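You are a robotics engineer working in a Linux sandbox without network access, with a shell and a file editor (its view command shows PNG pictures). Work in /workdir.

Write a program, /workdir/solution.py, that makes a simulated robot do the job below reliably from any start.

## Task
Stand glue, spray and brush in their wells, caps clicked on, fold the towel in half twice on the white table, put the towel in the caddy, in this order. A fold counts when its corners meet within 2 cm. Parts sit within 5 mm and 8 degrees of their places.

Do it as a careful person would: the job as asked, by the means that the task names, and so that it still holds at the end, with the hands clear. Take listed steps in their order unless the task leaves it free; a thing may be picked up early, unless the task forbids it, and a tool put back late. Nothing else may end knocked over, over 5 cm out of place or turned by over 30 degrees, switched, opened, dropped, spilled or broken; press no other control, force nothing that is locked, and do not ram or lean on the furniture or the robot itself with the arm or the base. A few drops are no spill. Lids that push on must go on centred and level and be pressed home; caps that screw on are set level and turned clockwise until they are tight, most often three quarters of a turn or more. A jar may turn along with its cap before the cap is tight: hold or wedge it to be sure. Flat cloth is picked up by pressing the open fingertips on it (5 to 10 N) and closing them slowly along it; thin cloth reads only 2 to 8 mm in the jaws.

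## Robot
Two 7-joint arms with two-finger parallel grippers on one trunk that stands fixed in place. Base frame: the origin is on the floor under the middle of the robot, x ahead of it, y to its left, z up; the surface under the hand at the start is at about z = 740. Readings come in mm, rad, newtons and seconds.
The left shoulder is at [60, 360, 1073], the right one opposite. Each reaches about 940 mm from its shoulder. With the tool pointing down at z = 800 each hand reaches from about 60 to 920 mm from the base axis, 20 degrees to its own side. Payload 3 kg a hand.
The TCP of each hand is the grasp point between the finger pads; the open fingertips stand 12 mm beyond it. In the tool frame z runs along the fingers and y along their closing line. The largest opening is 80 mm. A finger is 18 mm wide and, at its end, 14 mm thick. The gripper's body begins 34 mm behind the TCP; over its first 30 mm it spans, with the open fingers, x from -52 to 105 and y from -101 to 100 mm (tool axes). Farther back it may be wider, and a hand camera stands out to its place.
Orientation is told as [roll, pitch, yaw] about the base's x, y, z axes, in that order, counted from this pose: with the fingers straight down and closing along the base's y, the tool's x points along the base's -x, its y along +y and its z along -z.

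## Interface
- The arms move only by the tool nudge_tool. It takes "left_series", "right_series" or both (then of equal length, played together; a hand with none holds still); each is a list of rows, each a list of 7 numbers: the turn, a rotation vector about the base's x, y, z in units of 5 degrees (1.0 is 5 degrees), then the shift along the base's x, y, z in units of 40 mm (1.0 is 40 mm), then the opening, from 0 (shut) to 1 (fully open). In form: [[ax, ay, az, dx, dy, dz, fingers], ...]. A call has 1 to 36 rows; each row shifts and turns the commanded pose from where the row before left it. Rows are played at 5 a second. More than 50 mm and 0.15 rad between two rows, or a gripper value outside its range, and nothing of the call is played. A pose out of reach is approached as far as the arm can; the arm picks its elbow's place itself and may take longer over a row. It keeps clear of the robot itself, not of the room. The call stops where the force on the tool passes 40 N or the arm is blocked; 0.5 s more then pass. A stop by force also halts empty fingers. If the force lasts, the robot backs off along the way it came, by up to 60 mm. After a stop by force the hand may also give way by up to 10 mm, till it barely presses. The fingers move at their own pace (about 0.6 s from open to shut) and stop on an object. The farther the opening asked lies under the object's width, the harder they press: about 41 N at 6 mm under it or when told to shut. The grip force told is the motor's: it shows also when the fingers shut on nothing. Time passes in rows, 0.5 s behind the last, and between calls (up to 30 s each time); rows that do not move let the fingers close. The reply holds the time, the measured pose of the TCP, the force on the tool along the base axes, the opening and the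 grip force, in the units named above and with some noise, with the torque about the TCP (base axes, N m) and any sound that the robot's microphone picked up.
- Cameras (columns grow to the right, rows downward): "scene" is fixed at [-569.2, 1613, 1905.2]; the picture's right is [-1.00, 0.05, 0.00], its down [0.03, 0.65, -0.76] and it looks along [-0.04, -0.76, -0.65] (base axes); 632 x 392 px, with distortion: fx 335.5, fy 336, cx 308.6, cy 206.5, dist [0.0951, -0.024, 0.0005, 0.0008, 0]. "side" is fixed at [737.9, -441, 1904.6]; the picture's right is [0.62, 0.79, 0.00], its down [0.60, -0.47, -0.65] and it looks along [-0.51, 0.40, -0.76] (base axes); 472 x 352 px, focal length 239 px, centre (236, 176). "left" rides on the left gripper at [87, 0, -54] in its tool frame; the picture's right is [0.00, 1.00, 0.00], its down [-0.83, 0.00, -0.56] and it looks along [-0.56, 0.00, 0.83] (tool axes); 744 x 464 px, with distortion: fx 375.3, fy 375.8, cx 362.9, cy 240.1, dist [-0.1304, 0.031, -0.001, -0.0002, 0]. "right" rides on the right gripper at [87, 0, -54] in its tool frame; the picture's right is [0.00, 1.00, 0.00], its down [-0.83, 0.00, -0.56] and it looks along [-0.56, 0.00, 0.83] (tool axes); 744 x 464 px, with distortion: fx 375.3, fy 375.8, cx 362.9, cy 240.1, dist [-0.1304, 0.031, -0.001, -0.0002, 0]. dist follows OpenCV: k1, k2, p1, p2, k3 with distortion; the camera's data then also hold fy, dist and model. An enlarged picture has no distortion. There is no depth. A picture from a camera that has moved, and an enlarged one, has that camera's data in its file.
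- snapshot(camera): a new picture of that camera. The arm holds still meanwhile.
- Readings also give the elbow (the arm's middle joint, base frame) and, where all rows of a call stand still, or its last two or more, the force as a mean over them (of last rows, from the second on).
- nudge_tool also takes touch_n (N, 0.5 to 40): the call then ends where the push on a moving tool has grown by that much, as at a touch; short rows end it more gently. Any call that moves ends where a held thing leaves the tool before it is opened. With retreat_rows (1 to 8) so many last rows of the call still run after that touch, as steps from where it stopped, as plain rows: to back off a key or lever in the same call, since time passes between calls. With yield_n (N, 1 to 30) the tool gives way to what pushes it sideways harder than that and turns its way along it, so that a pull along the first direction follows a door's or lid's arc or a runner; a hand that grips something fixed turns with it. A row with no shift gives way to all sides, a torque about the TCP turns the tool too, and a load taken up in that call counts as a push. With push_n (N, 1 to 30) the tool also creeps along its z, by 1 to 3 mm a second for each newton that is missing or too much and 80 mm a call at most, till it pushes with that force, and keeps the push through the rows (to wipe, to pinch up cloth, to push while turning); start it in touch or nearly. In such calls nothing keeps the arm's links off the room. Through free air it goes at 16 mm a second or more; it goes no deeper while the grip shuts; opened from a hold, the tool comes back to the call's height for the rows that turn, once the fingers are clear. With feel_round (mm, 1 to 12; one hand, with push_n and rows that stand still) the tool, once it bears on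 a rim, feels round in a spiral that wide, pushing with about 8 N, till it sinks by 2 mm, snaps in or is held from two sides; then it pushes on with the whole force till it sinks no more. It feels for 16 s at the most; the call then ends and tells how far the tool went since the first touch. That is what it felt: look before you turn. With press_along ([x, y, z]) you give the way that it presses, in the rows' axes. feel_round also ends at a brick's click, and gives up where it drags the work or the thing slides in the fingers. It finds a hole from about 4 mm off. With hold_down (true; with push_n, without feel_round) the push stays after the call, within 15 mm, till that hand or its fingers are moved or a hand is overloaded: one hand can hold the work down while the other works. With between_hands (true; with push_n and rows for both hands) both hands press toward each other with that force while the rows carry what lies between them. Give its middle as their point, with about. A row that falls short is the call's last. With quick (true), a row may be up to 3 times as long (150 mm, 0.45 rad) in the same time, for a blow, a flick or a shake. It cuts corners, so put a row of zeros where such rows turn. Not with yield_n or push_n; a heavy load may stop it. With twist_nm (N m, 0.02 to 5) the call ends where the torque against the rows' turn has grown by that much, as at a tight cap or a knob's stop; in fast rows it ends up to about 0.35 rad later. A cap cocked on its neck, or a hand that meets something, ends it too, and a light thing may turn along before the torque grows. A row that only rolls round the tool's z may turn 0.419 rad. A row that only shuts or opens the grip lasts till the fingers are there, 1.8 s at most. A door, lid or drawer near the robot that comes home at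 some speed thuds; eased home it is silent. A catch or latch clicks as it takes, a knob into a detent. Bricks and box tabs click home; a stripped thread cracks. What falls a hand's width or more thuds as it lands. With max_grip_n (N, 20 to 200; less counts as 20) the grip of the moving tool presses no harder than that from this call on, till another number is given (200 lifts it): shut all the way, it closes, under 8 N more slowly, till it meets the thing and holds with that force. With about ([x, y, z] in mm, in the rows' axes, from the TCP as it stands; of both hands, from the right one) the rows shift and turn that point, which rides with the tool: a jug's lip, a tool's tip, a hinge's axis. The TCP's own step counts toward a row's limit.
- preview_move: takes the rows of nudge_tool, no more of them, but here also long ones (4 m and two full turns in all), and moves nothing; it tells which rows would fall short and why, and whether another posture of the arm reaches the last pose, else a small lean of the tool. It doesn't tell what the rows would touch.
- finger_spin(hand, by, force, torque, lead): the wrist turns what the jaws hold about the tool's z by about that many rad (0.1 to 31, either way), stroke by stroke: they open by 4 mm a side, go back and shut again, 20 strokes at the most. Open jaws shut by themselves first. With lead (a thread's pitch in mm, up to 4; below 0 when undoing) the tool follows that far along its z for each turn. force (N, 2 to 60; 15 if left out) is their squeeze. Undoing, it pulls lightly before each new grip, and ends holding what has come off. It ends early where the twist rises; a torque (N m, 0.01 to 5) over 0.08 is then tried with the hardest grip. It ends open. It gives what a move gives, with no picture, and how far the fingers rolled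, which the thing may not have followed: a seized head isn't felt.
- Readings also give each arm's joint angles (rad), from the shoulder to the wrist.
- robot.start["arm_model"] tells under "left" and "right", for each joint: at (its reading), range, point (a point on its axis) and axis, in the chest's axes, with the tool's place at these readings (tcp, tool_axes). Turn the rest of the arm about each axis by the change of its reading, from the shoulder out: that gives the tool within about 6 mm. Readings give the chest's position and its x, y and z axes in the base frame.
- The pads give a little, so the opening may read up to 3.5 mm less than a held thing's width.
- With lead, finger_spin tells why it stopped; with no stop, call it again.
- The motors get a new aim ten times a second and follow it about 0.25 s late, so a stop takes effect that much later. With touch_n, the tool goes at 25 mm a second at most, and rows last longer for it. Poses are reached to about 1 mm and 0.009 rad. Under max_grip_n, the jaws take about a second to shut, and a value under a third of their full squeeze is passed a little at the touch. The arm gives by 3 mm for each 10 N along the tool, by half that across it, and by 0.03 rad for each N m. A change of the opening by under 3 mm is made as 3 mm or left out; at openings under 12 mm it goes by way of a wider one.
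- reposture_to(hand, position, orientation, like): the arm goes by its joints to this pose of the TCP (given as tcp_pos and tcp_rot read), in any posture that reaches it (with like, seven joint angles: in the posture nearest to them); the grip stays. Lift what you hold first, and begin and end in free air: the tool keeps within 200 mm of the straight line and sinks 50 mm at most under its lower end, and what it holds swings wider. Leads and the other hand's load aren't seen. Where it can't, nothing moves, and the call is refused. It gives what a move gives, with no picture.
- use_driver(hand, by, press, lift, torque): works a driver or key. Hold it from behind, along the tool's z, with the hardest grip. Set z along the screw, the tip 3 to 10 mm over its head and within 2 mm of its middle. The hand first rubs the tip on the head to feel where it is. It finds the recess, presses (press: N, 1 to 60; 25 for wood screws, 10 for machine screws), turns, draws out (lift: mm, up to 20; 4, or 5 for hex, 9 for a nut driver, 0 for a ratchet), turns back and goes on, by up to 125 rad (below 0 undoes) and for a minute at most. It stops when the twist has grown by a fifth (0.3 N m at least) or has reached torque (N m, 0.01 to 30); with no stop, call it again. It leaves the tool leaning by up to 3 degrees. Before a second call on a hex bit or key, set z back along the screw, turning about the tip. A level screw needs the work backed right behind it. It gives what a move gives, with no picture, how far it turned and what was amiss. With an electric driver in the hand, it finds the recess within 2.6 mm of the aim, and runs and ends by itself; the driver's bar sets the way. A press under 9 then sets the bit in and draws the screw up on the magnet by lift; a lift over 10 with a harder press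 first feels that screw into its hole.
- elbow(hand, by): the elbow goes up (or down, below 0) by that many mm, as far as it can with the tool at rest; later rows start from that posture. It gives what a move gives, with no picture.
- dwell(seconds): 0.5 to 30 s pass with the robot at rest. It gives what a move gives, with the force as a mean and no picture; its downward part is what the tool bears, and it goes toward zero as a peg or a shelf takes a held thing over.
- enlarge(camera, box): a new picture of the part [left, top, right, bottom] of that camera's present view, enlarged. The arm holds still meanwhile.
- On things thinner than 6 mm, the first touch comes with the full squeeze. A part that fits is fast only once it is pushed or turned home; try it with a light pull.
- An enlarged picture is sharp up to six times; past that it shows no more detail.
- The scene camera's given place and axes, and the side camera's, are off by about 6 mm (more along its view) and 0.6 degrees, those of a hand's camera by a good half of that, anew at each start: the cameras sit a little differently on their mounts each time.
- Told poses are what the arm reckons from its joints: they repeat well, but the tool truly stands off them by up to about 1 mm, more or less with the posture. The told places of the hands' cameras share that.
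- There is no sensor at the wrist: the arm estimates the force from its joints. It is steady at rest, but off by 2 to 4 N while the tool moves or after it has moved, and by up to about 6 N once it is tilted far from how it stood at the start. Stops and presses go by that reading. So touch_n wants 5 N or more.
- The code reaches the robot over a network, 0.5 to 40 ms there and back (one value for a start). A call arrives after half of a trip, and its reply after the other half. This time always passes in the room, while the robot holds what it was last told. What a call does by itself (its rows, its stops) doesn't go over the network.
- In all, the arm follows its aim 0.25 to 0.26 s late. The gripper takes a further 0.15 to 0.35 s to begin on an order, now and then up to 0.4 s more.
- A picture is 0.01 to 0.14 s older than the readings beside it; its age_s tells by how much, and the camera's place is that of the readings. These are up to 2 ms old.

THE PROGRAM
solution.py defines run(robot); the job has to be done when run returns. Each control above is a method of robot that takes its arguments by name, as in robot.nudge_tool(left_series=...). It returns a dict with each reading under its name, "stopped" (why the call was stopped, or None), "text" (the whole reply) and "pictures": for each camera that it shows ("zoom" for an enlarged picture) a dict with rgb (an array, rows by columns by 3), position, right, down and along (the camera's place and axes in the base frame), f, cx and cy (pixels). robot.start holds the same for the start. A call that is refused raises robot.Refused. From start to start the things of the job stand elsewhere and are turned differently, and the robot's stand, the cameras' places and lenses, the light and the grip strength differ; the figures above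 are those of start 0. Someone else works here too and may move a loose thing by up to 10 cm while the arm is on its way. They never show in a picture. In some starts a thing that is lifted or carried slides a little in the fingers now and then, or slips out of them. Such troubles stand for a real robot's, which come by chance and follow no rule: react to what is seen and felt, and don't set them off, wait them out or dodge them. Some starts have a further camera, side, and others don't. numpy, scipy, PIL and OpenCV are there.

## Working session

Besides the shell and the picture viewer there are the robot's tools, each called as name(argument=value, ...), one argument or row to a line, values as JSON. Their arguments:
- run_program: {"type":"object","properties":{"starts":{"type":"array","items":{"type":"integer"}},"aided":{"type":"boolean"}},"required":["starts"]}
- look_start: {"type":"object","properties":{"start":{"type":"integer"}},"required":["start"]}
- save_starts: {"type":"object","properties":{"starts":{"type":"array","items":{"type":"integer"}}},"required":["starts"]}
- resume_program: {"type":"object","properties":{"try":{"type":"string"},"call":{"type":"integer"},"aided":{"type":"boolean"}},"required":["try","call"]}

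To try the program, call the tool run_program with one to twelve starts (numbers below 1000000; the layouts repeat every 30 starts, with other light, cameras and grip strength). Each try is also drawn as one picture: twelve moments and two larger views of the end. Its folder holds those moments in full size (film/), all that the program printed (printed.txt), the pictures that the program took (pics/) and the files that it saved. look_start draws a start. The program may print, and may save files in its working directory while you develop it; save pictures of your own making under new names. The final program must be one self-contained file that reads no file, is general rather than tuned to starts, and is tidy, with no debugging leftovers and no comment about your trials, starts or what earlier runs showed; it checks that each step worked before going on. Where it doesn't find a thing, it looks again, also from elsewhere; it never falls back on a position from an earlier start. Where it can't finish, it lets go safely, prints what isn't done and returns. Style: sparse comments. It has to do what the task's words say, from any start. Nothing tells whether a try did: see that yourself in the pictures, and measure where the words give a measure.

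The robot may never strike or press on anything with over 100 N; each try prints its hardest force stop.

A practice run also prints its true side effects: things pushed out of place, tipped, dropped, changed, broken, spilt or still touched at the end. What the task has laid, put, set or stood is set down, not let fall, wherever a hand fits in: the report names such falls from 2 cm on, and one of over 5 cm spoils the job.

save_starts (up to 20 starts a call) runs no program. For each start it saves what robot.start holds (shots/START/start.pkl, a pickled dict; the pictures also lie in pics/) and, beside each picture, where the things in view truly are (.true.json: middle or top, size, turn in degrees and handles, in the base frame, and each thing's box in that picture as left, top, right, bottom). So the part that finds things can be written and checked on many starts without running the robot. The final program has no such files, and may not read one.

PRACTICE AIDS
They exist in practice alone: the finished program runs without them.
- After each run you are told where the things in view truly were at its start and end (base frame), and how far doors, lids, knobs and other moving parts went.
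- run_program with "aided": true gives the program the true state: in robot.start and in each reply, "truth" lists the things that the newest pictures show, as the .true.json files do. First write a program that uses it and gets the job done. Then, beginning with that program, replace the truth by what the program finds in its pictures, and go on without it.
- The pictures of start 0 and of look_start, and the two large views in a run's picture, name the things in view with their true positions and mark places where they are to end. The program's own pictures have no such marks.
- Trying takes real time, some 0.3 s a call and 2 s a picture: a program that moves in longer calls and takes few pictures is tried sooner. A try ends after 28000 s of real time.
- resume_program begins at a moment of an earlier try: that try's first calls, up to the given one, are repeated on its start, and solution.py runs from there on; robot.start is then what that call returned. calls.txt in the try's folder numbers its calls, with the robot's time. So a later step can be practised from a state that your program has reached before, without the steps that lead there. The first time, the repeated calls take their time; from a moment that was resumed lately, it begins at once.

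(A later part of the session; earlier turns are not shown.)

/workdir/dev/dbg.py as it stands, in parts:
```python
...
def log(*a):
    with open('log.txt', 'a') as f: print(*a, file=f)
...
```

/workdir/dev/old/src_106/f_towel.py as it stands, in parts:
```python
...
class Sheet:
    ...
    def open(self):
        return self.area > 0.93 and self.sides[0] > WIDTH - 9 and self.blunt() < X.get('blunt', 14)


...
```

```bash
cd /workdir && grep -n -m6 -B14 "reposture refused" runs/115_start62/log.txt | cut -c1-300 | head -90
```

```text
1022-#702 nudge_tool w11.8 t1229.2 | L [412.4, -186.0, 753.7] r[1, 0, -95] F[0.2, -0.4, 6.2] w3.2 g11 J[-1.5, -1.0, 2.5] E60 | R [401.4, -460.7, 753.6] r[-1, 0, 85] F[1.6, 1.6, 9.8] w2.4 g30 J[1.6, -0.7, -2.2] E-590
1023-#703 nudge_tool w2.4 t1230.3 | L [411.8, -185.6, 754.2] r[1, 0, -95] F[0.4, -1.0, 0.2] w2.8 g11 J[-1.5, -1.0, 2.5] E61 | R [400.6, -460.1, 753.8] r[-1, 0, 85] F[0.4, 1.9, 2.0] w2.4 g30 J[1.6, -0.7, -2.2] E-589
1024-NIP {'l': 2.8, 'r': 7.9} [(2.8, 11.2), (2.4, 29.6)]
1025-#704 nudge_tool w7.6 t1233.2 | L [429.9, -158.0, 1057.9] r[0, 0, -90] F[2.0, 0.2, -0.6] w2.8 g12 J[-1.3, -0.5, 2.1] E163 | R [429.1, -435.5, 1062.9] r[0, 0, 90] F[0.5, 2.5, -0.7] w2.4 g30
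1026-#705 nudge_tool w2.7 t1234.3 | L [429.3, -154.3, 1058.8] r[0, 0, -90] F[2.5, -4.2, -1.2] w2.8 g12 J[-1.3, -0.5, 2.1] E167 | R [429.1, -439.4, 1062.0] r[0, 0, 90] F[0.3, 5.4, -0.3] w2.4 g30 !! stopped in row 1 (left hand): the force on the tool changed by as much as was asked; the commanded pose
1027-TAUT 275 285 [ 2.5 -4.2 -1.2] [ 0.3  5.4 -0.3] 2.8 2.4
1028-#706 nudge_tool w2.8 t1235.0 | L [430.4, -159.0, 1059.2] r[0, 0, -90] F[1.4, -0.1, 0.2] w2.8 g11 J[-1.3, -0.5, 2.1] E163 | R [429.8, -436.4, 1060.2] r[0, 0, 90] F[0.2, 2.0, 0.4] w2.4 g30
1029-#707 nudge_tool w16.9 t1240.9 | L [280.3, -178.5, 1069.2] r[0, -18, -90] F[1.6, -2.1, -1.4] w2.8 g12 J[-0.8, 0.1, 2.0] E297 | R [280.5, -455.6, 1070.0] r[0, 0, 90] F[0.3, 0.6, 1.5] w2.4 g30
1030-#708 nudge_tool w12.7 t1245.0 | L [661.9, -179.5, 767.6] r[0, -18, -90] F[1.8, -1.3, -0.9] w2.8 g11 J[-2.1, -1.3, 2.5] E107 | R [660.6, -456.1, 767.6] r[0, 0, 90] F[0.5, 0.9, -0.4] w2.4 g30 J[2.2, -0.9, -2.4] E-552
1031-#709 nudge_tool w5.2 t1246.8 | L [661.7, -179.0, 767.8] r[0, -18, -90] F[1.4, -1.3, 0.0] w29.6 g0 J[-2.1, -1.3, 2.5] E107 | R [661.3, -455.5, 767.7] r[0, 0, 90] F[0.3, 0.5, -0.3] w29.6 g0 J[2.2, -0.9, -2.4] E-552
1032-#710 nudge_tool w2.5 t1248.0 | L [681.8, -178.7, 794.1] r[0, -18, -90] F[1.7, -1.5, -0.6] w29.6 g0 J[-2.2, -1.4, 2.4] E120 | R [681.4, -455.9, 794.5] r[0, 0, 90] F[0.4, 2.0, -0.5] w29.6 g0 J[2.2, -0.9, -2.3] E-549
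1033-#711 nudge_tool w8.3 t1252.3 | L [663.4, -178.5, 815.4] r[0, -18, -90] F[1.0, -1.7, -1.3] w43.6 g0 J[-2.1, -1.2, 2.4] E103 | R [663.2, -456.1, 814.9] r[0, 1, 90] F[0.9, 0.5, 0.2] w43.6 g0 J[2.2, -0.8, -2.3] E-552
1034-#712 nudge_tool w0.9 t1253.4 | L [663.1, -163.4, 888.4] r[0, -18, -90] F[1.2, -1.8, -1.8] w43.6 g0 J[-2.0, -1.1, 2.3] E106 | R [662.6, -511.0, 889.4] r[0, 0, 90] F[-0.5, 1.4, -0.7] w43.6 g0 J[2.0, -0.7, -2.2] E-552
1035-#713 nudge_tool w0.7 t1254.3 | L [663.3, -163.6, 959.1] r[0, -18, -90] F[2.3, -1.2, 0.1] w43.6 g0 J[-2.0, -1.0, 2.3] E116
1036:NOTE reposture refused it found no way there; nothing moved
--
1054-#725 nudge_tool w3.4 t1274.8 | L [435.2, -162.9, 753.7] r[1, 0, -94] F[1.7, -1.6, 3.7] w13.2 g30 J[-1.6, -0.9, 2.5] E70 | R [418.0, -438.6, 753.5] r[-1, 0, 85] F[0.8, 0.5, 5.2] w12.8 g30
1055-#726 nudge_tool w3.4 t1275.9 | L [435.3, -162.9, 753.9] r[1, 0, -94] F[1.2, -1.6, 0.5] w13.2 g29 J[-1.6, -0.9, 2.5] E70 | R [416.6, -438.4, 753.6] r[-1, 0, 85] F[0.9, 0.5, 0.5] w12.8 g30
1056-NIP {'l': 4.1, 'r': 3.1} [(13.2, 29.4), (12.8, 30.0)]
1057-#727 nudge_tool w6.5 t1278.0 | L [430.1, -159.0, 1059.1] r[0, 0, -90] F[1.3, -1.7, -1.9] w13.2 g30 J[-1.4, -0.5, 2.2] E170 | R [430.3, -436.5, 1059.7] r[0, 0, 90] F[0.6, 2.0, -0.6] w12.8 g29
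1058-#728 nudge_tool w3.1 t1279.1 | L [429.3, -154.9, 1059.3] r[0, 0, -90] F[0.9, -1.0, -0.4] w2.4 g30 J[-1.3, -0.4, 2.1] E173 | R [430.9, -440.0, 1059.6] r[0, 0, 90] F[1.0, 1.2, -0.8] w2.4 g30 !! stopped in row 1 (left hand): the force on the tool changed by as much as was asked; the commanded pose
1059-TAUT 276 285 [ 0.9 -1.  -0.4] [ 1.   1.2 -0.8] 2.4 2.4
1060-#729 nudge_tool w2.2 t1279.8 | L [431.1, -159.1, 1059.0] r[0, 0, -90] F[1.2, -1.1, -0.3] w2.4 g30 J[-1.4, -0.5, 2.2] E169 | R [429.7, -436.1, 1060.3] r[0, 0, 90] F[1.1, 1.3, -0.8] w2.4 g31
1061-#730 nudge_tool w15.2 t1285.2 | L [280.6, -178.8, 1069.9] r[0, -18, -90] F[0.9, -1.4, -2.0] w2.4 g30 J[-0.9, 0.0, 2.1] E295 | R [279.3, -456.3, 1069.6] r[0, 0, 90] F[1.3, 0.6, 0.1] w2.4 g30
1062-#731 nudge_tool w9.8 t1288.5 | L [661.8, -179.0, 768.0] r[0, -18, -90] F[1.1, -1.1, -0.6] w2.4 g30 J[-2.1, -1.3, 2.5] E107 | R [661.3, -455.9, 768.6] r[0, 0, 90] F[-0.6, 0.1, 3.7] w2.4 g29
1063-#732 nudge_tool w3.1 t1289.9 | L [662.2, -179.3, 767.6] r[0, -18, -90] F[0.9, -1.4, -0.5] w30.4 g0 J[-2.1, -1.3, 2.5] E109 | R [661.2, -456.2, 768.4] r[0, 0, 90] F[-0.3, 0.4, 1.3] w29.6 g0
1064-#733 nudge_tool w2.7 t1291.1 | L [682.0, -179.4, 794.6] r[0, -18, -90] F[1.5, -2.6, -0.1] w30.4 g0 J[-2.2, -1.3, 2.5] E121 | R [681.4, -455.9, 795.2] r[0, 0, 90] F[0.1, 0.9, -1.0] w29.6 g0
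1065-#734 nudge_tool w7.9 t1296.2 | L [663.8, -178.9, 816.0] r[0, -18, -90] F[0.6, -1.5, -0.5] w44.4 g0 J[-2.1, -1.2, 2.5] E106 | R [663.0, -456.0, 814.4] r[0, 0, 90] F[-0.5, 0.7, 0.7] w43.6 g0
1066-#735 nudge_tool w1.3 t1298.1 | L [663.6, -164.4, 889.4] r[0, -18, -90] F[1.5, -1.7, -2.0] w44.4 g0 J[-2.0, -1.1, 2.4] E110 | R [663.4, -510.4, 889.8] r[0, 0, 90] F[0.3, 1.0, 0.4] w43.6 g0
1067-#736 nudge_tool w0.7 t1299.0 | L [663.6, -164.2, 960.1] r[0, -18, -90] F[1.3, -0.9, -1.3] w44.4 g0 J[-2.0, -1.0, 2.3] E117
1068:NOTE reposture refused it found no way there; nothing moved
--
1083-#746 nudge_tool w2.7 t1314.5 | L [454.2, -186.4, 753.9] r[1, 0, -93] F[2.3, -1.6, 4.4] w3.2 g30 J[-1.6, -1.0, 2.5] E64 | R [443.7, -461.3, 753.5] r[-1, 0, 88] F[0.5, 0.0, 6.5] w12.8 g31
1084-#747 nudge_tool w2.3 t1315.6 | L [453.7, -185.9, 754.4] r[1, 0, -93] F[1.5, -1.6, 0.5] w3.2 g31 J[-1.6, -1.0, 2.5] E64 | R [443.3, -460.5, 754.1] r[-1, 0, 88] F[0.5, 1.3, 0.8] w12.8 g30
1085-NIP {'l': 4.6, 'r': 3.0} [(3.2, 30.8), (12.8, 29.9)]
1086-#748 nudge_tool w5.4 t1317.9 | L [430.3, -159.3, 1059.3] r[0, 0, -90] F[1.1, -1.8, -0.7] w3.2 g30 J[-1.4, -0.5, 2.2] E168 | R [428.5, -435.3, 1061.2] r[0, 0, 90] F[0.0, 2.4, -0.3] w12.8 g30
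1087-#749 nudge_tool w2.8 t1319.1 | L [429.1, -156.3, 1059.4] r[0, 0, -90] F[0.9, -4.8, -1.0] w3.2 g30 J[-1.3, -0.4, 2.1] E172 | R [428.3, -439.6, 1060.6] r[0, 0, 90] F[0.6, 4.6, -0.6] w12.8 g30 !! stopped in row 1 (left hand): the force on the tool changed by as much as was asked; the commanded pos
1088-TAUT 275 283 [ 0.9 -4.8 -1. ] [ 0.6  4.6 -0.6] 3.2 12.8
1089-#750 nudge_tool w1.8 t1319.8 | L [431.0, -158.4, 1059.1] r[0, 0, -90] F[0.0, -1.2, -0.3] w3.2 g30 J[-1.3, -0.5, 2.1] E168 | R [430.0, -436.1, 1059.6] r[0, 0, 90] F[0.3, 0.3, 0.1] w12.8 g30
1090-#751 nudge_tool w12.2 t1324.9 | L [280.4, -178.8, 1069.3] r[0, -18, -90] F[2.0, -1.6, -1.5] w3.2 g29 J[-0.9, 0.0, 2.0] E295 | R [279.8, -456.3, 1069.9] r[0, 0, 90] F[0.6, 1.4, -0.3] w12.8 g30
1091-#752 nudge_tool w9.2 t1328.2 | L [663.1, -178.4, 766.8] r[0, -18, -90] F[1.4, -0.9, -0.8] w3.2 g30 J[-2.1, -1.3, 2.5] E110 | R [662.4, -456.3, 767.9] r[0, 0, 90] F[-1.4, 1.7, 1.1] w12.8 g30
1092-#753 nudge_tool w2.8 t1329.4 | L [663.2, -178.8, 767.0] r[0, -18, -90] F[1.5, -0.8, -1.0] w30.4 g0 J[-2.1, -1.3, 2.5] E109 | R [662.4, -456.4, 767.6] r[0, 0, 90] F[-1.4, 1.9, 0.8] w29.6 g0
1093-#754 nudge_tool w3.1 t1330.5 | L [682.3, -178.8, 794.5] r[0, -18, -90] F[0.4, -1.9, -0.3] w30.4 g0 J[-2.2, -1.3, 2.4] E121 | R [682.6, -456.3, 794.7] r[0, 0, 90] F[0.5, 1.1, -0.5] w29.6 g0
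1094-#755 nudge_tool w8.2 t1335.0 | L [665.1, -178.7, 815.1] r[0, -18, -90] F[0.7, -1.2, -1.3] w44.0 g0 J[-2.1, -1.2, 2.5] E107 | R [664.2, -455.7, 815.1] r[0, 0, 90] F[-0.2, 1.0, 0.5] w43.6 g0
1095-#756 nudge_tool w1.5 t1336.9 | L [664.7, -163.5, 888.7] r[0, -18, -90] F[1.9, -1.5, -1.1] w44.0 g0 J[-2.0, -1.1, 2.4] E110 | R [664.1, -510.8, 890.0] r[0, 0, 90] F[0.7, 1.0, 1.0] w43.6 g0
1096-#757 nudge_tool w1.0 t1338.0 | L [664.2, -163.5, 958.8] r[0, -18, -90] F[0.8, -1.8, -0.8] w44.0 g0 J[-2.0, -1.0, 2.3] E118
1097:NOTE reposture refused it found no way there; nothing moved
--
1112-#767 nudge_tool w2.6 t1353.6 | L [451.9, -177.7, 753.8] r[1, 0, -91] F[0.3, -1.4, 4.8] w3.6 g29 J[-1.7, -1.0, 2.5] E67 | R [449.1, -452.6, 753.5] r[-1, 0, 88] F[1.2, 0.9, 6.6] w12.0 g30
1113-#768 nudge_tool w3.3 t1354.7 | L [450.9, -177.0, 754.2] r[1, 0, -91] F[0.8, -1.7, 1.0] w3.6 g30 J[-1.7, -1.0, 2.5] E67 | R [448.6, -453.0, 753.9] r[-1, 0, 88] F[0.4, 1.1, 1.0] w11.6 g30
1114-NIP {'l': 3.9, 'r': 6.2} [(3.6, 29.5), (11.6, 30.0)]
1115-#769 nudge_tool w6.9 t1357.0 | L [430.2, -159.3, 1059.7] r[0, 0, -90] F[1.3, -2.4, -0.7] w3.6 g30 J[-1.4, -0.4, 2.2] E173 | R [430.2, -435.6, 1059.9] r[0, 0, 90] F[0.1, 1.0, 0.3] w10.8 g30
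1116-#770 nudge_tool w3.0 t1358.2 | L [429.2, -156.6, 1059.9] r[0, -1, -90] F[1.2, -5.8, 0.0] w3.6 g30 J[-1.4, -0.4, 2.2] E177 | R [430.2, -440.0, 1060.4] r[0, 0, 90] F[0.0, 4.1, 0.7] w10.8 g30 !! stopped in row 1 (right hand): the force on the tool changed by as much as was asked; the commanded pos
1117-TAUT 276 283 [ 1.2 -5.8  0. ] [0.  4.1 0.7] 3.6 10.8
1118-#771 nudge_tool w2.3 t1358.9 | L [431.2, -158.6, 1059.8] r[0, 0, -90] F[0.3, -2.3, -0.5] w3.6 g30 J[-1.4, -0.4, 2.2] E173 | R [430.3, -435.8, 1060.1] r[0, 0, 90] F[-0.8, 0.1, 1.1] w10.8 g30
1119-#772 nudge_tool w12.9 t1364.0 | L [281.2, -178.6, 1069.5] r[0, -18, -90] F[1.2, -1.1, -1.5] w3.6 g30 J[-1.0, 0.0, 2.1] E294 | R [280.0, -455.9, 1069.7] r[0, 0, 90] F[1.0, 1.4, 0.3] w10.8 g30
1120-#773 nudge_tool w8.6 t1367.3 | L [662.8, -178.5, 767.1] r[0, -18, -90] F[0.2, -0.8, -0.8] w3.6 g30 J[-2.1, -1.3, 2.5] E107 | R [662.1, -455.4, 768.4] r[0, 0, 90] F[0.5, 1.4, -0.5] w10.8 g30
1121-#774 nudge_tool w2.3 t1368.5 | L [663.1, -178.7, 767.1] r[0, -18, -90] F[0.5, -1.1, -0.8] w29.6 g0 J[-2.1, -1.3, 2.5] E107 | R [662.0, -455.4, 767.7] r[0, 0, 90] F[0.4, 1.4, -0.8] w29.6 g0
1122-#775 nudge_tool w2.5 t1369.7 | L [683.0, -178.7, 794.5] r[0, -18, -90] F[1.7, -1.9, -0.7] w29.6 g0 J[-2.2, -1.4, 2.4] E122 | R [682.1, -455.4, 794.6] r[0, 0, 90] F[0.7, 2.1, 1.0] w29.6 g0
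1123-#776 nudge_tool w8.7 t1374.0 | L [664.9, -178.5, 815.1] r[0, -18, -90] F[-0.3, -1.6, -0.3] w43.6 g0 J[-2.1, -1.3, 2.4] E104 | R [663.9, -455.6, 814.8] r[0, 0, 90] F[1.0, 1.0, -0.3] w43.6 g0
1124-#777 nudge_tool w0.9 t1375.2 | L [664.6, -163.2, 888.9] r[0, -18, -90] F[0.8, -1.3, -1.8] w43.6 g0 J[-2.0, -1.1, 2.4] E109 | R [663.7, -510.5, 890.2] r[0, 0, 90] F[-0.2, 1.1, -0.2] w43.6 g0
1125-#778 nudge_tool w0.7 t1376.1 | L [664.5, -163.9, 959.4] r[0, -18, -90] F[0.9, -1.0, -1.5] w43.6 g0 J[-2.0, -1.0, 2.3] E115
1126:NOTE reposture refused it found no way there; nothing moved
--
1141-#788 nudge_tool w3.2 t1392.5 | L [451.8, -179.6, 753.8] r[1, 0, -97] F[1.1, -1.1, 5.9] w2.8 g30 J[-1.6, -1.0, 2.5] E65 | R [442.3, -453.8, 753.8] r[-1, 0, 87] F[1.2, 2.5, 7.3] w12.8 g30 J[1.9, -0.6, -2.4] E-558
1142-#789 nudge_tool w3.6 t1393.6 | L [451.3, -179.0, 754.3] r[1, 0, -97] F[1.6, -1.9, 1.7] w2.8 g30 J[-1.6, -1.0, 2.5] E65 | R [441.4, -453.8, 754.7] r[-1, 0, 87] F[0.8, 2.4, 1.4] w12.8 g30 J[1.9, -0.6, -2.4] E-558
1143-NIP {'l': 6.2, 'r': 4.5} [(2.8, 30.1), (12.8, 30.0)]
1144-#790 nudge_tool w7.9 t1395.8 | L [429.9, -160.1, 1059.8] r[0, 0, -90] F[0.7, -1.7, -2.1] w2.8 g30 J[-1.3, -0.5, 2.2] E169 | R [430.1, -434.7, 1059.8] r[0, 0, 90] F[0.9, 1.0, -0.3] w12.8 g29
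1145-#791 nudge_tool w3.3 t1396.9 | L [428.8, -156.9, 1059.6] r[0, 0, -90] F[0.9, -4.8, -0.3] w2.8 g30 J[-1.3, -0.4, 2.1] E172 | R [429.9, -439.1, 1059.8] r[0, 0, 90] F[1.4, 4.6, 0.2] w12.8 g30 !! stopped in row 1 (right hand): the force on the tool changed by as much as was asked; the commanded pos
1146-TAUT 275 282 [ 0.9 -4.8 -0.3] [1.4 4.6 0.2] 2.8 12.8
1147-#792 nudge_tool w2.8 t1397.7 | L [430.6, -159.7, 1060.0] r[0, 0, -90] F[1.6, -0.5, -1.8] w2.8 g30 J[-1.4, -0.5, 2.2] E168 | R [429.8, -435.5, 1060.5] r[0, 0, 90] F[1.2, 0.7, -0.5] w12.8 g29
1148-#793 nudge_tool w16.6 t1403.0 | L [280.2, -179.5, 1070.1] r[0, -18, -90] F[1.4, -2.8, -0.9] w2.8 g30 J[-0.9, 0.0, 2.1] E295 | R [279.8, -454.8, 1069.5] r[0, 0, 90] F[-0.1, 1.8, 0.8] w12.8 g30
1149-#794 nudge_tool w7.8 t1406.6 | L [662.1, -180.1, 768.4] r[0, -18, -90] F[0.3, -0.5, -1.2] w2.8 g30 J[-2.1, -1.3, 2.5] E109 | R [662.5, -454.8, 768.0] r[0, 0, 90] F[-0.1, 2.4, 0.9] w12.8 g30 J[2.3, -0.9, -2.4] E-534
1150-#795 nudge_tool w1.9 t1407.7 | L [662.7, -179.5, 768.7] r[0, -18, -90] F[0.4, -0.5, -0.8] w29.6 g0 J[-2.1, -1.3, 2.5] E109 | R [662.4, -454.9, 767.9] r[0, 0, 90] F[0.3, 1.4, 0.3] w29.6 g0 J[2.3, -0.9, -2.4] E-535
1151-#796 nudge_tool w1.3 t1408.9 | L [681.9, -179.8, 794.9] r[0, -18, -90] F[1.0, -1.4, -0.4] w29.6 g0 J[-2.2, -1.3, 2.5] E122 | R [682.4, -455.1, 795.7] r[0, 0, 90] F[1.1, 2.0, -0.6] w29.6 g0 J[2.3, -0.8, -2.4] E-528
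1152-#797 nudge_tool w5.2 t1413.2 | L [664.1, -179.7, 815.3] r[0, -18, -90] F[1.7, -1.7, -1.1] w43.6 g0 J[-2.1, -1.2, 2.4] E105 | R [663.8, -455.1, 815.1] r[0, 0, 90] F[-0.3, 0.5, 0.6] w43.6 g0 J[2.3, -0.8, -2.4] E-527
1153-#798 nudge_tool w1.2 t1414.3 | L [663.8, -164.2, 890.2] r[0, -18, -90] F[1.4, -2.1, -1.0] w43.6 g0 J[-2.0, -1.1, 2.4] E110 | R [663.8, -510.0, 890.6] r[0, 0, 90] F[0.7, 0.8, 0.2] w43.6 g0 J[2.1, -0.7, -2.3] E-530
1154-#799 nudge_tool w0.7 t1415.2 | L [664.8, -164.2, 959.7] r[0, -18, -90] F[1.1, -2.5, -0.7] w43.6 g0 J[-2.0, -1.0, 2.3] E118
1155:NOTE reposture refused it found no way there; nothing moved
--
1173-#811 nudge_tool w3.8 t1435.3 | L [442.4, -176.0, 754.0] r[1, 0, -91] F[1.5, -0.6, 4.1] w3.2 g30 J[-1.6, -0.9, 2.5] E68 | R [440.1, -452.3, 757.9] r[-2, 0, 90] F[-0.6, 4.5, 17.8] w5.6 g31
1174-#812 nudge_tool w3.2 t1436.4 | L [442.3, -176.5, 754.1] r[1, 0, -91] F[0.7, -2.6, 0.2] w3.2 g30 J[-1.6, -0.9, 2.5] E68 | R [438.6, -453.0, 756.3] r[-2, 0, 90] F[0.1, 4.9, 8.9] w2.8 g29
1175-NIP {'l': 3.9, 'r': 4.7} [(3.2, 30.0), (2.8, 29.3)]
1176-#813 nudge_tool w7.3 t1438.5 | L [430.3, -158.7, 1059.3] r[0, 0, -90] F[1.4, -1.8, -0.8] w3.2 g30 J[-1.4, -0.4, 2.2] E174 | R [428.9, -435.9, 1059.4] r[0, 0, 90] F[-0.6, 3.2, 0.3] w2.8 g30
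1177-#814 nudge_tool w3.5 t1439.6 | L [430.8, -155.6, 1059.8] r[0, 0, -90] F[1.6, -4.9, -0.8] w3.2 g30 J[-1.4, -0.4, 2.2] E177 | R [429.2, -439.1, 1059.6] r[0, 0, 90] F[-0.1, 4.5, 0.2] w2.8 g30 !! stopped in row 1 (left hand): the force on the tool changed by as much as was asked; the commanded pose
1178-TAUT 278 284 [ 1.6 -4.9 -0.8] [-0.1  4.5  0.2] 3.2 2.8
1179-#815 nudge_tool w2.2 t1440.3 | L [430.2, -159.5, 1058.8] r[0, 1, -90] F[1.8, -1.0, 0.3] w3.2 g30 J[-1.4, -0.4, 2.2] E172 | R [430.0, -436.1, 1060.3] r[0, 0, 90] F[-0.1, 1.9, 0.2] w2.8 g30
1180-#816 nudge_tool w16.5 t1445.5 | L [279.4, -179.7, 1069.6] r[0, -18, -90] F[1.3, -1.8, -2.3] w3.2 g30 J[-1.0, 0.0, 2.1] E294 | R [279.3, -456.1, 1069.6] r[0, 0, 90] F[1.0, 0.9, -0.2] w2.8 g30
1181-#817 nudge_tool w13.4 t1448.8 | L [661.7, -179.7, 767.4] r[0, -18, -90] F[1.9, -0.9, -0.6] w3.2 g30 J[-2.1, -1.3, 2.5] E108 | R [662.2, -456.3, 768.1] r[0, 0, 90] F[-1.2, 1.9, 0.8] w2.8 g30
1182-#818 nudge_tool w3.2 t1449.9 | L [662.0, -179.4, 767.5] r[0, -18, -90] F[1.3, -1.7, -1.5] w30.0 g0 J[-2.1, -1.3, 2.5] E107 | R [662.1, -456.4, 768.1] r[0, 0, 90] F[-1.0, 1.6, 0.4] w29.6 g0
```

```bash
cd /workdir && for d in runs/11[1-5]_start*; do python3 - $d <<'PY'
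import sys,re
d=sys.argv[1]
L=[l.rstrip() for l in open(d+'/log.txt') if not l.startswith('#')]
last=None;up=[]
for i,l in enumerate(L):
    if l.startswith('TAKE up'): up.append(re.findall(r'\[([\d.]+), [\d.]+\]',l)[-1])
    if l.startswith('ACT fold2'): up=[]
    if l.startswith('REL PACKET'): last=l[11:].split('[')[0]
    if l.startswith('EVEN [') :
        r=[x for x in L[i+1:i+4] if x.startswith('EVEN rise')]
        print(d[5:], last, up, l[5:], r[0][5:] if r else '')
    if l.startswith('REL look'): fin=l[9:].split('[')[0]
    if l.startswith('IN TRAY'): print('      tray', fin, l[8:60])
PY
done
```

```text
      tray spread 17 / 17  [163. 165.] 0.25 [ 8.  5. 26.  6.] 806.1
      tray spread 20 / 22  [161. 171.] 0.252 [16.  8. 11. 17.] 643.9
      tray spread 22 / 23  [160. 174.] 0.26 [ 3. 14. 18. 12.] 533.3
      tray spread 11 / 15  [161. 165.] 0.249 [ 5.  8. 11. 16.] 1089.2
      tray spread 9 / 12  [160. 161.] 0.245 [25.  9.  3.  3.] 437.1
      tray spread 24 / 24  [163. 167.] 0.256 [ 9. 20. 15.  7.] 748.5
      tray spread 13 / 24  [159. 165.] 0.25 [ 6.  4.  2. 17.] 783.4
      tray spread 7 / 8  [159. 161.] 0.24 [32.  3.  4.  2.] 456.1
115_start54 spread 28 / 29  ['2.8'] [165.  165.1] 30 3.9 
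115_start54 spread 22 / 25  ['3.4'] [160.8 162.3] 21 1.9 
115_start54 spread 18 / 18  ['2.8'] [161.7 161.9] 0 1.8 rise 12.9
      tray spread 18 / 18  [162. 167.] 0.255 [ 8.  6.  6. 15.] 3394.4
115_start56 spread 19 / 25  ['3.3'] [161.  167.8] 18 5.9 
115_start56 spread 21 / 23  ['3.0'] [162.3 164.3] 14 1.5 rise 18.7
      tray spread 25 / 25  [168. 171.] 0.258 [10.  6. 22. 17.] 646.6
115_start57 spread 9 / 9  ['3.7'] [160.8 162. ] 0 2.6 rise 3.8
      tray spread 7 / 8  [163. 164.] 0.248 [29.  5.  3.  3.] 416.3
115_start58 spread 26 / 26  ['1', '3.0'] [162.2 162.3] 21 1.5 
115_start58 spread 12 / 12  ['1'] [160.  163.4] 0 1.6 rise 4.0
      tray spread 11 / 12  [160. 162.] 0.241 [32.  5.  4.  2.] 1116.8
115_start59 spread 8 / 9  ['4.0'] [160. 162.] 0 1.6 rise 7.1
      tray spread 7 / 10  [160. 162.] 0.248 [24.  6.  2.  2.] 427.1
115_start60 spread 9 / 9  ['4.2'] [161.  162.4] 0 1.7 rise 4.6
      tray spread 8 / 8  [160. 165.] 0.248 [20.  8.  5.  5.] 456.1
115_start61 spread 22 / 23  ['4.9'] [164.7 167.8] 24 1.5 
115_start61 spread 8 / 11  ['4.2'] [160.1 162.9] 0 1.5 rise 2.7
      tray spread 16 / 17  [162. 168.] 0.257 [12. 12.  7.  4.] 755.1
115_start62 spread 28 / 28  ['3.2'] [163.1 166.1] 28 1.9 
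115_start63 spread 8 / 9  ['4.4'] [160.9 162.1] 0 2.5 rise 10.7
      tray spread 16 / 16  [162. 165.] 0.251 [22.  6.  5.  3.] 587.1
115_start64 spread 20 / 24  ['5.0'] [163.1 164.1] 0 3.5 rise 11.5
      tray spread 17 / 23  [149. 163.] 0.224 [17.  8. 26.  4.] 825.9
115_start65 spread 28 / 28  ['3.4'] [165.1 167.2] 23 2.6 
115_start65 spread 32 / 32  ['3.9'] [160.9 162.3] 12 3.6 rise 13.4
      tray spread 26 / 28  [164. 172.] 0.261 [16. 13. 10.  5.] 1151.9
```

```bash
cd /workdir && cat src/d_bench.py | head -150; cat dev/t18.py; grep -n "^#362" runs/115_start55/log.txt | cut -c280-800
```

```text
# ---------------------------------------------------------------- the table and what is on it

ORDER = ("glue", "spray", "brush", "glue cap", "spray cap")
DEPTH = 580.0  # of the strip of table that is used


@functools.cache
def hand_points(opening):
    """Points on the skin of the fingers, gripper, camera and wrist, in the tool's axes."""
    near = opening / 2
    boxes = [(-32, 32, -101, 101, -105, -34), (-53, -30, -19, 19, -82, -43), (30, 105, -22, 22, -80, -40),
             (-50, 50, -50, 50, -260, -105)]
    for s in (-1, 1):
        boxes += [(-9, 9, s * near, s * (near + 14), -10, TIP), (-11, 11, s * near, s * (near + 27), -34, -10)]
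    points = []
    for box in boxes:
        lines = [np.linspace(a, b, 2 + int(abs(b - a) / 14)) for a, b in zip(box[::2], box[1::2])]
        grid = np.stack(np.meshgrid(*lines, indexing="ij"), -1)
        skin = np.ones(grid.shape[:3], bool)
        skin[1:-1, 1:-1, 1:-1] = False
        points.append(grid[skin])
    return np.vstack(points)


def table_limits(view):
    """The table's near edge and where other things begin on its far and right sides, or None."""
    light = cv2.GaussianBlur(np.log(view.image.mean(2) + 0.05), (0, 0), 1.2)
    smooth = cv2.erode(((np.hypot(*np.gradient(light)) < 0.025) & view.tones["white"] & view.open).astype(np.uint8), None)
    chart = Chart(view.eye[:2] - (350, 600), view.eye[:2] + (550, 300), 4.0)
    level = chart.points(TABLE)
    found = blobs(cv2.morphologyEx(view.sample(smooth, level), cv2.MORPH_OPEN, np.ones((3, 3))), 10000)
    if not found:
        return None
    bare = found[0]
    ahead = np.where(bare, chart.x, np.nan)[:, (abs(chart.y[0] - view.eye[1]) < 80) & bare.any(0)]
    near, far = np.median(np.nanmin(ahead, 0)) - 5, np.median(np.nanmax(ahead, 0)) + 5
    towel = ndimage.binary_dilation(view.sample(view.tones["orange"].astype(np.uint8), level), iterations=8)
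    unseen = ndimage.binary_dilation(view.sample(view.open.astype(np.uint8), level) == 0, iterations=4)
    taken = ndimage.binary_opening(~bare & ~towel & ~unseen, iterations=3) & (abs(chart.x - near - 220) < 180)
    right = chart.y[taken & (chart.y < view.eye[1] - 120)].max(initial=chart.y.min())
    return (near, min(far, near + DEPTH), right) if far - near > 450 else None


class Bench:
    """What is known of the table, the caddy and its things."""

    def __init__(self, rig):
        self.rig, self.caddy = rig, None
        self.near = self.far = self.right = None
        self.done, self.loose = set(), {}

    def standing(self):
        return {name: stowed(name, self.caddy, name + " cap" in self.done) for name in WELLS if name in self.done}

    def things(self, but=None):
        return [thing for name, thing in (self.standing() | self.loose).items() if name != but]

    def headroom(self, points, things, margin=3.0):
        """How far the points stay above whatever is under them."""
        under = np.maximum.reduce([self.caddy.level(points, margin), 825 * (points[:, 1] < self.right + margin),
                                   np.minimum(TABLE + 1.4 * (points[:, 0] + margin - self.far), 1015)])
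        low = points[:, 2] < 900
        if things and low.any():
            discs = np.vstack([thing.discs() for thing in things])
            over = np.linalg.norm(points[low, None, :2] - discs[:, :2], axis=2) < discs[:, 3] + margin + 5
            under[low] = np.maximum(under[low], (over * discs[:, 2]).max(1))
        return float((points[:, 2] - under).min())

    def room(self, pose, opening, things, margin=3.0):
        return self.headroom(pose[0] + hand_points(opening) @ pose[1].T, things, margin)

    def overlook(self, h, p, height, yaw):
        """A picture from straight above a place."""
        axes = tool(yaw, 25)
        self.rig.travel(h, at(p, TABLE + height) - axes @ LENS, axes, FULL, height=880)
        return self.rig.look(h)

    def measure_table(self):
        for x, y in ((490, -230), (450, -300), (560, -150)):
            limits = table_limits(self.overlook("right", (x, y), 580, 0))
            if limits:
                self.near, self.far, self.right = limits
                return
        raise Failed("the table was not found")

    def vantages(self, h, target, wishes):
        """Pictures of a place, for each wish (yaw, tilt, distance) from as near that yaw as the arm allows."""
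        rig, views, used = self.rig, [], []
        for yaw, tilt, distance in wishes:
            for change in (0, -30, 30, -60, 60, -90, -120, 90):
                axes = tool(SIDE[h] * (yaw + change), tilt)
                p = target - distance * axes @ vec(-0.45, 0, 0.89) - axes @ LENS
                fresh = all(abs(yaw + change - a) > 50 or tilt != b for a, b in used)
                if fresh and 300 < norm((p - shoulder(h))[:2]) < 760 and rig.reaches(h, rig.route(h, rig.aim[h], (p, axes), 910)):
                    rig.travel(h, p, axes, FULL)
                    views.append(rig.look(h))
                    used.append((yaw + change, tilt))
                    break
        return views

    def seek_caddy(self, h):
        places = [self.caddy.place((0, 30, 0))] if self.caddy else []
        for p in places + [(470, 180), (540, 380), (500, -50), (620, 200), (400, 450), (500, -300)]:
            for view in self.vantages(h, at(p, TABLE), [(0, 28, 500)]):
                caddy = find_caddy(view, self.caddy if self.done else None)
                if caddy:
                    self.caddy = caddy
                    return
        raise Failed("the caddy was not found")

    def measure_caddy(self, h, distance=330, yaw=0):
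        """Fixes the caddy's pose from two close pictures, and returns them."""
        for attempt in range(4):
            if attempt or not self.caddy:
                self.seek_caddy(h)
            wishes = [(yaw - 25 * attempt - more, 0, distance + 15 * attempt) for more in (0, 75)]
            views = self.vantages(h, self.caddy.place((0, 40, BLOCK)), wishes)
            if len(views) > 1 and not (self.done or self.rig.cameras[h].tuned):
                self.rig.cameras[h].tune(views, self.caddy)
            poses = [fit.pose for view in views if (fit := self.caddy.refined(view))]
            if len(poses) >= (1 if attempt else 2) and norm(poses[0][:2] - poses[-1][:2]) < 5 + 3 * attempt:
                self.caddy = Caddy(np.mean(poses, 0))
                return views
        raise Failed("the caddy could not be measured")
import re, glob, ast, numpy as np, sys
for d in sorted(glob.glob('runs/11[356]_*')):
    L=open(d+'/log.txt').read().split('\n'); own=None; curl=None
    for i,l in enumerate(L):
        if l.startswith('   own'): own=np.array(ast.literal_eval(l[7:l.index(']]')+2]))
        if l.startswith('CURL'): curl=re.sub(r'np.float64|[()]','',l[5:])
        if l.startswith('ACT fold1'):
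            seg=L[i:i+45]
            st=next((s for s in seg if s.startswith('STRIP top')),None); hg=next((s for s in seg if s.startswith('REL hang')),None)
            if not st: continue
            o=np.argsort(own[:,0]); near=sorted(o[:2],key=lambda k:-own[k,1]); far=sorted(o[2:],key=lambda k:-own[k,1])
            h=np.array(ast.literal_eval(hg[hg.index('[['):hg.index(']]')+2]))
            print(d[5:], 'idx',near,'z near',own[near,2]-740,'far',own[far,2]-740,'| hang near x',h[near,0],'z',h[near,2],'far x',h[far,0],'|',st[17:],'|',curl)
 of reach, approached as far as the arm can: row 1 (row 1: the arm would meet the other arm; short by 40.0 mm and 0.0 rad)
```

```bash
cd /workdir && python3 dev/t18.py | cut -c1-230; cat dev/t13.py dev/t14.py | head -50; ls runs/116_start40 runs/116_start40/pics | head -40
```

```text
113_start42 idx [np.int64(0), np.int64(1)] z near [1 4] far [ 1 10] | hang near x [  0 -18] z [34 37] far x [0 8] | [[-1, -1, 2], [4, -1, 5]] | [-1.7, 1.8] shear -1 False
113_start44 idx [np.int64(3), np.int64(2)] z near [1 1] far [ 9 12] | hang near x [-10  -2] z [35 36] far x [ 2 12] | [[1, -6, 2], [2, -4, 6]] | [-5.8, 0.5] shear -2 False
113_start45 idx [np.int64(3), np.int64(0)] z near [1 2] far [ 1 11] | hang near x [  0 -30] z [37 39] far x [8 0] | [[1, -14, -1], [3, -4, 9]] | [-21.2, 3.4] shear -4 False
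113_start46 idx [np.int64(3), np.int64(2)] z near [17  1] far [6 1] | hang near x [-22   0] z [47 38] far x [6 0] | [[16, -20, 13], [3, -5, 0]] | [0.3, 0.1] shear -3 True
113_start49 idx [np.int64(0), np.int64(1)] z near [1 1] far [19  1] | hang near x [-6  0] z [36 40] far x [18  0] | [[0, 3, 1], [3, 0, 1]] | [-0.7, -3.5] shear 0 True
113_start49 idx [np.int64(2), np.int64(3)] z near [ 1 22] far [1 7] | hang near x [ 0 -7] z [35 46] far x [ 0 26] | [[1, 3, 1], [16, 23, 23]] | [-3.6, 9.0] shear 2 False
113_start49 idx [np.int64(1), np.int64(0)] z near [6 1] far [20  1] | hang near x [-8  2] z [35 57] far x [20 -2] | [[3, -15, 15], [10, -31, -9]] | [6.6, 2.2] shear 1 True
113_start49 idx [np.int64(0), np.int64(1)] z near [6 1] far [20  6] | hang near x [-12 -10] z [35 41] far x [18 10] | [[3, 4, 9], [3, 6, 1]] | [6.3, -13.6] shear 3 False
113_start50 idx [np.int64(2), np.int64(1)] z near [1 3] far [ 1 11] | hang near x [-3 -6] z [33 41] far x [ 3 20] | [[1, 3, 1], [6, 7, 5]] | [-0.7, -6.8] shear 6 True
113_start51 idx [np.int64(3), np.int64(2)] z near [1 2] far [1 1] | hang near x [ 0 -2] z [34 34] far x [0 6] | [[-1, -1, 1], [2, 4, 2]] | [-10.6, -2.1] shear 10 False
113_start51 idx [np.int64(1), np.int64(2)] z near [1 1] far [6 2] | hang near x [-20  -2] z [35 38] far x [10  2] | [[-1, -5, 3], [4, -4, 0]] | [-8.0, 0.5] shear 0 False
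113_start52 idx [np.int64(2), np.int64(3)] z near [1 1] far [13  9] | hang near x [-12  -8] z [33 38] far x [ 8 14] | [[-1, -3, 1], [2, -2, 2]] | [-0.9, -14.4] shear -1 True
113_start52 idx [np.int64(0), np.int64(3)] z near [13 14] far [1 1] | hang near x [-4 -8] z [38 44] far x [16  4] | [[3, 1, 6], [8, 5, 10]] | [-1.3, -4.5] shear 3 True
113_start53 idx [np.int64(2), np.int64(1)] z near [1 1] far [1 9] | hang near x [-12   2] z [34 40] far x [-2 12] | [[2, 2, 2], [6, 6, 3]] | [-1.3, -6.5] shear 7 False
115_start54 idx [np.int64(0), np.int64(3)] z near [2 1] far [1 1] | hang near x [-17   0] z [34 37] far x [2 0] | [[-2, 4, 1], [3, 2, 2]] | [5.5, -21.2] shear -1 False
115_start54 idx [np.int64(3), np.int64(0)] z near [10 17] far [ 1 17] | hang near x [ -8 -16] z [41 44] far x [ 8 26] | [[6, -10, 11], [7, -1, 18]] | [-0.4, 5.0] shear -11 False
115_start54 idx [np.int64(2), np.int64(3)] z near [1 3] far [18  2] | hang near x [-22  -2] z [34 41] far x [6 2] | [[-1, 5, 1], [3, 11, 0]] | [-3.3, -18.2] shear 9 False
115_start54 idx [np.int64(0), np.int64(1)] z near [ 5 14] far [10  8] | hang near x [ -6 -10] z [34 42] far x [ 6 16] | [[1, 4, 6], [7, 3, 12]] | [-6.9, 5.1] shear 3 False
115_start54 idx [np.int64(0), np.int64(1)] z near [ 1 17] far [14  5] | hang near x [ -4 -20] z [36 44] far x [6 4] | [[1, 0, 3], [11, 8, 17]] | [4.7, 5.6] shear 0 False
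115_start54 idx [np.int64(1), np.int64(2)] z near [13  2] far [10 15] | hang near x [-8 -6] z [36 37] far x [ 6 14] | [[3, -11, 10], [2, -5, 6]] | [8.9, 3.2] shear -2 False
115_start55 idx [np.int64(3), np.int64(2)] z near [11  1] far [ 5 10] | hang near x [-12  -2] z [34 36] far x [ 2 20] | [[-1, -3, 11], [1, 2, 2]] | [4.2, -1.1] shear 5 False
115_start56 idx [np.int64(0), np.int64(1)] z near [ 2 11] far [9 6] | hang near x [-20  -6] z [34 41] far x [ 6 20] | [[1, 1, 11], [12, 8, 12]] | [-2.6, 3.0] shear -2 False
115_start56 idx [np.int64(1), np.int64(2)] z near [ 9 10] far [12 13] | hang near x [-14 -23] z [37 40] far x [15 14] | [[4, -7, 9], [5, 3, 13]] | [5.3, 2.9] shear -1 False
115_start57 idx [np.int64(2), np.int64(1)] z near [2 1] far [12 11] | hang near x [-18  -6] z [33 34] far x [8 6] | [[0, -4, 4], [2, 1, 2]] | [1.6, 5.1] shear -4 False
115_start58 idx [np.int64(3), np.int64(2)] z near [12  2] far [1 7] | hang near x [-5 -5] z [39 37] far x [ 5 29] | [[4, -2, 13], [0, 1, 4]] | [1.6, -1.6] shear 3 False
115_start58 idx [np.int64(2), np.int64(3)] z near [1 1] far [1 8] | hang near x [-10   8] z [33 40] far x [-8 14] | [[-2, 4, 2], [2, 4, 2]] | [-0.5, 0.1] shear 7 False
115_start58 idx [np.int64(2), np.int64(3)] z near [3 1] far [1 6] | hang near x [ 0 -2] z [40 41] far x [0 1] | [[4, 5, 0], [5, 7, 2]] | [-2.0, -4.1] shear 0 False
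115_start59 idx [np.int64(2), np.int64(1)] z near [4 4] far [15 10] | hang near x [-18  -7] z [33 37] far x [7 8] | [[-1, -3, 6], [3, 0, 5]] | [5.5, -5.5] shear -1 False
115_start60 idx [np.int64(3), np.int64(0)] z near [1 1] far [11 14] | hang near x [-8  0] z [33 38] far x [ 0 19] | [[2, -4, 2], [2, 0, 2]] | [-3.0, -1.7] shear 0 False
115_start61 idx [np.int64(0), np.int64(1)] z near [1 1] far [13  8] | hang near x [-12  -4] z [33 34] far x [4 8] | [[1, -1, 2], [1, 1, 2]] | [-4.1, 0.4] shear 2 False
115_start61 idx [np.int64(0), np.int64(3)] z near [1 7] far [ 1 10] | hang near x [-4  2] z [35 42] far x [-2 14] | [[0, 3, 2], [3, 3, 6]] | [-1.4, -0.5] shear 1 False
115_start62 idx [np.int64(0), np.int64(1)] z near [4 9] far [1 5] | hang near x [ -6 -10] z [34 39] far x [8 6] | [[0, 2, 1], [5, 7, 13]] | [0.0, 6.7] shear 6 False
115_start63 idx [np.int64(0), np.int64(1)] z near [1 1] far [1 1] | hang near x [-24   0] z [33 45] far x [0 4] | [[1, 2, 11], [5, 1, 2]] | [-3.3, -4.0] shear 2 False
115_start64 idx [np.int64(1), np.int64(0)] z near [8 1] far [ 9 13] | hang near x [-9 -6] z [39 37] far x [9 6] | [[4, -15, 9], [2, -3, 2]] | [-8.0, -0.9] shear -3 False
115_start64 idx [np.int64(0), np.int64(3)] z near [ 1 12] far [21 11] | hang near x [  2 -22] z [34 45] far x [20 -2] | [[1, -2, 5], [12, 13, 13]] | [-3.0, -2.0] shear 3 False
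115_start65 idx [np.int64(2), np.int64(1)] z near [5 1] far [16 10] | hang near x [-26  -5] z [38 37] far x [8 5] | [[3, -8, 11], [2, -3, 2]] | [-6.0, -1.5] shear -7 False
115_start65 idx [np.int64(1), np.int64(2)] z near [18  3] far [1 1] | hang near x [-10  -5] z [44 36] far x [18  5] | [[8, -8, 14], [1, -4, 1]] | [1.8, 3.5] shear -9 False
115_start65 idx [np.int64(1), np.int64(2)] z near [16  4] far [1 1] | hang near x [-15  -3] z [50 39] far x [12  3] | [[10, -12, 14], [2, -5, 2]] | [-1.0, 1.2] shear -10 False
116_start40 idx [np.int64(3), np.int64(2)] z near [1 3] far [6 1] | hang near x [  0 -12] z [35 35] far x [14  0] | [[0, -8, 4], [1, 2, 1]] | [3.5, 0.3] shear -4 False
116_start50 idx [np.int64(2), np.int64(1)] z near [3 1] far [13 10] | hang near x [-11  -1] z [35 39] far x [5 1] | [[1, 0, 6], [3, 2, 2]] | [-5.3, -13.3] shear -1 False
116_start51 idx [np.int64(3), np.int64(0)] z near [14  5] far [17 14] | hang near x [-18 -10] z [65 36] far x [10 12] | [[33, -5, 16], [3, 8, 10]] | [-4.9, 2.2] shear 2 False
116_start52 idx [np.int64(3), np.int64(2)] z near [1 1] far [ 6 10] | hang near x [ -6 -16] z [35 37] far x [ 6 11] | [[2, -7, 3], [0, -3, 2]] | [-5.1, -2.2] shear -9 True
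116_start57 idx [np.int64(3), np.int64(2)] z near [1 2] far [ 4 10] | hang near x [-14  -1] z [37 37] far x [ 1 15] | [[-1, -4, 3], [4, 2, 3]] | [-4.0, -0.8] shear 2 False
116_start58 idx [np.int64(3), np.int64(2)] z near [11  3] far [1 7] | hang near x [ -5 -11] z [37 39] far x [ 5 13] | [[0, -2, 11], [2, -3, 4]] | [-0.4, -3.9] shear 6 False
116_start59 idx [np.int64(2), np.int64(1)] z near [1 1] far [ 5 11] | hang near x [-5 -2] z [36 41] far x [2 4] | [[1, 1, 4], [2, 1, 2]] | [-0.3, 1.2] shear -1 False
116_start65 idx [np.int64(3), np.int64(0)] z near [1 1] far [1 1] | hang near x [ 1 -1] z [42 38] far x [ 1 -1] | [[10, -14, 1], [5, -4, 0]] | [-9.1, -1.9] shear -2 False
import re,glob,sys
rows=[]
for d in sorted(glob.glob('runs/*_start*')):
    if int(d[5:8])<int(sys.argv[1]): continue
    try: L=open(d+'/log.txt').read().split('\n')
    except: continue
    pk=None;strip=None;row=None
    for l in L:
        if l.startswith('STRIP'): strip=l[17:]
        m=re.match(r'REL PACKET spread (\d+) / (\d+) (\[\[.*\]\])',l)
        if m: pk=(int(m[1]),int(m[2]),sorted(q[2] for q in eval(m[3])))
        m=re.match(r'FOLDED 2 at call \d+ (\w+) (\w+) (.*)',l)
        if m and pk: row=[pk,d[5:],m[3],strip,'']; rows.append(row); pk=None
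        m=re.match(r'REL dragged spread (\d+) / (\d+)',l)
        if m and row and not row[4]: row[4]='-> %s/%s'%(m[1],m[2])
for r in sorted(rows,key=lambda r:r[0][1]): print(*r)
exec(open('/workdir/dev/lib.py').read())
import os
def pics(run):
    # right-hand pictures in which a packet shows from above
    out=[]
    for f in sorted(glob.glob(run+'/pics/*_right.png'),key=lambda f:int(os.path.basename(f).split('_')[0])):
        d=json.load(open(f[:-4]+'.json'))
        if abs(d['position'][2]-1160)<12:
            v=loadview(f); s=find_sheet(v,950)
            if s and s.area<0.33 and s.sides[1]<200: out.append((f,v,s))
    return out
tiles=[]
for run in sys.argv[1:]:
    L=[l for l in open('runs/'+run+'/log.txt') if l.startswith('REL PACKET')]
    for (f,v,s),l in zip(pics('runs/'+run),L):
        ch=Chart(s.middle[:2]-100,s.middle[:2]+100,0.45)
        im=v.sample(v.rgb,ch.points(745)).astype(np.float32)
        im=np.clip((im-im[150:300,150:300].mean((0,1)))*2.5+(170,110,70),0,255).astype(np.uint8)
        cv2.putText(im,run+' '+l[18:26],(5,20),0,0.6,(0,0,255),2); tiles.append(im[:440,:440])
while len(tiles)%4: tiles.append(tiles[0]*0)
Image.fromarray(np.vstack([np.hstack(tiles[k:k+4]) for k in range(0,len(tiles),4)])).save('view/m.png')
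runs/116_start40:
calls.txt
film
film.png
log.txt
pic_082_hang.jpg
pics
printed.txt
solution.py
top_01.jpg
top_02.jpg
top_03.jpg
top_04.jpg
top_05.jpg

runs/116_start40/pics:
000_left.json
000_left.png
000_right.json
000_right.png
000_scene.json
000_scene.png
000_side.json
000_side.png
002_scene.json
002_scene.png
007_right.json
007_right.png
032_right.json
032_right.png
057_right.json
057_right.png
062_right.json
062_right.png
063_scene.json
063_scene.png
073_scene.json
073_scene.png
077_scene.json
077_scene.png
```

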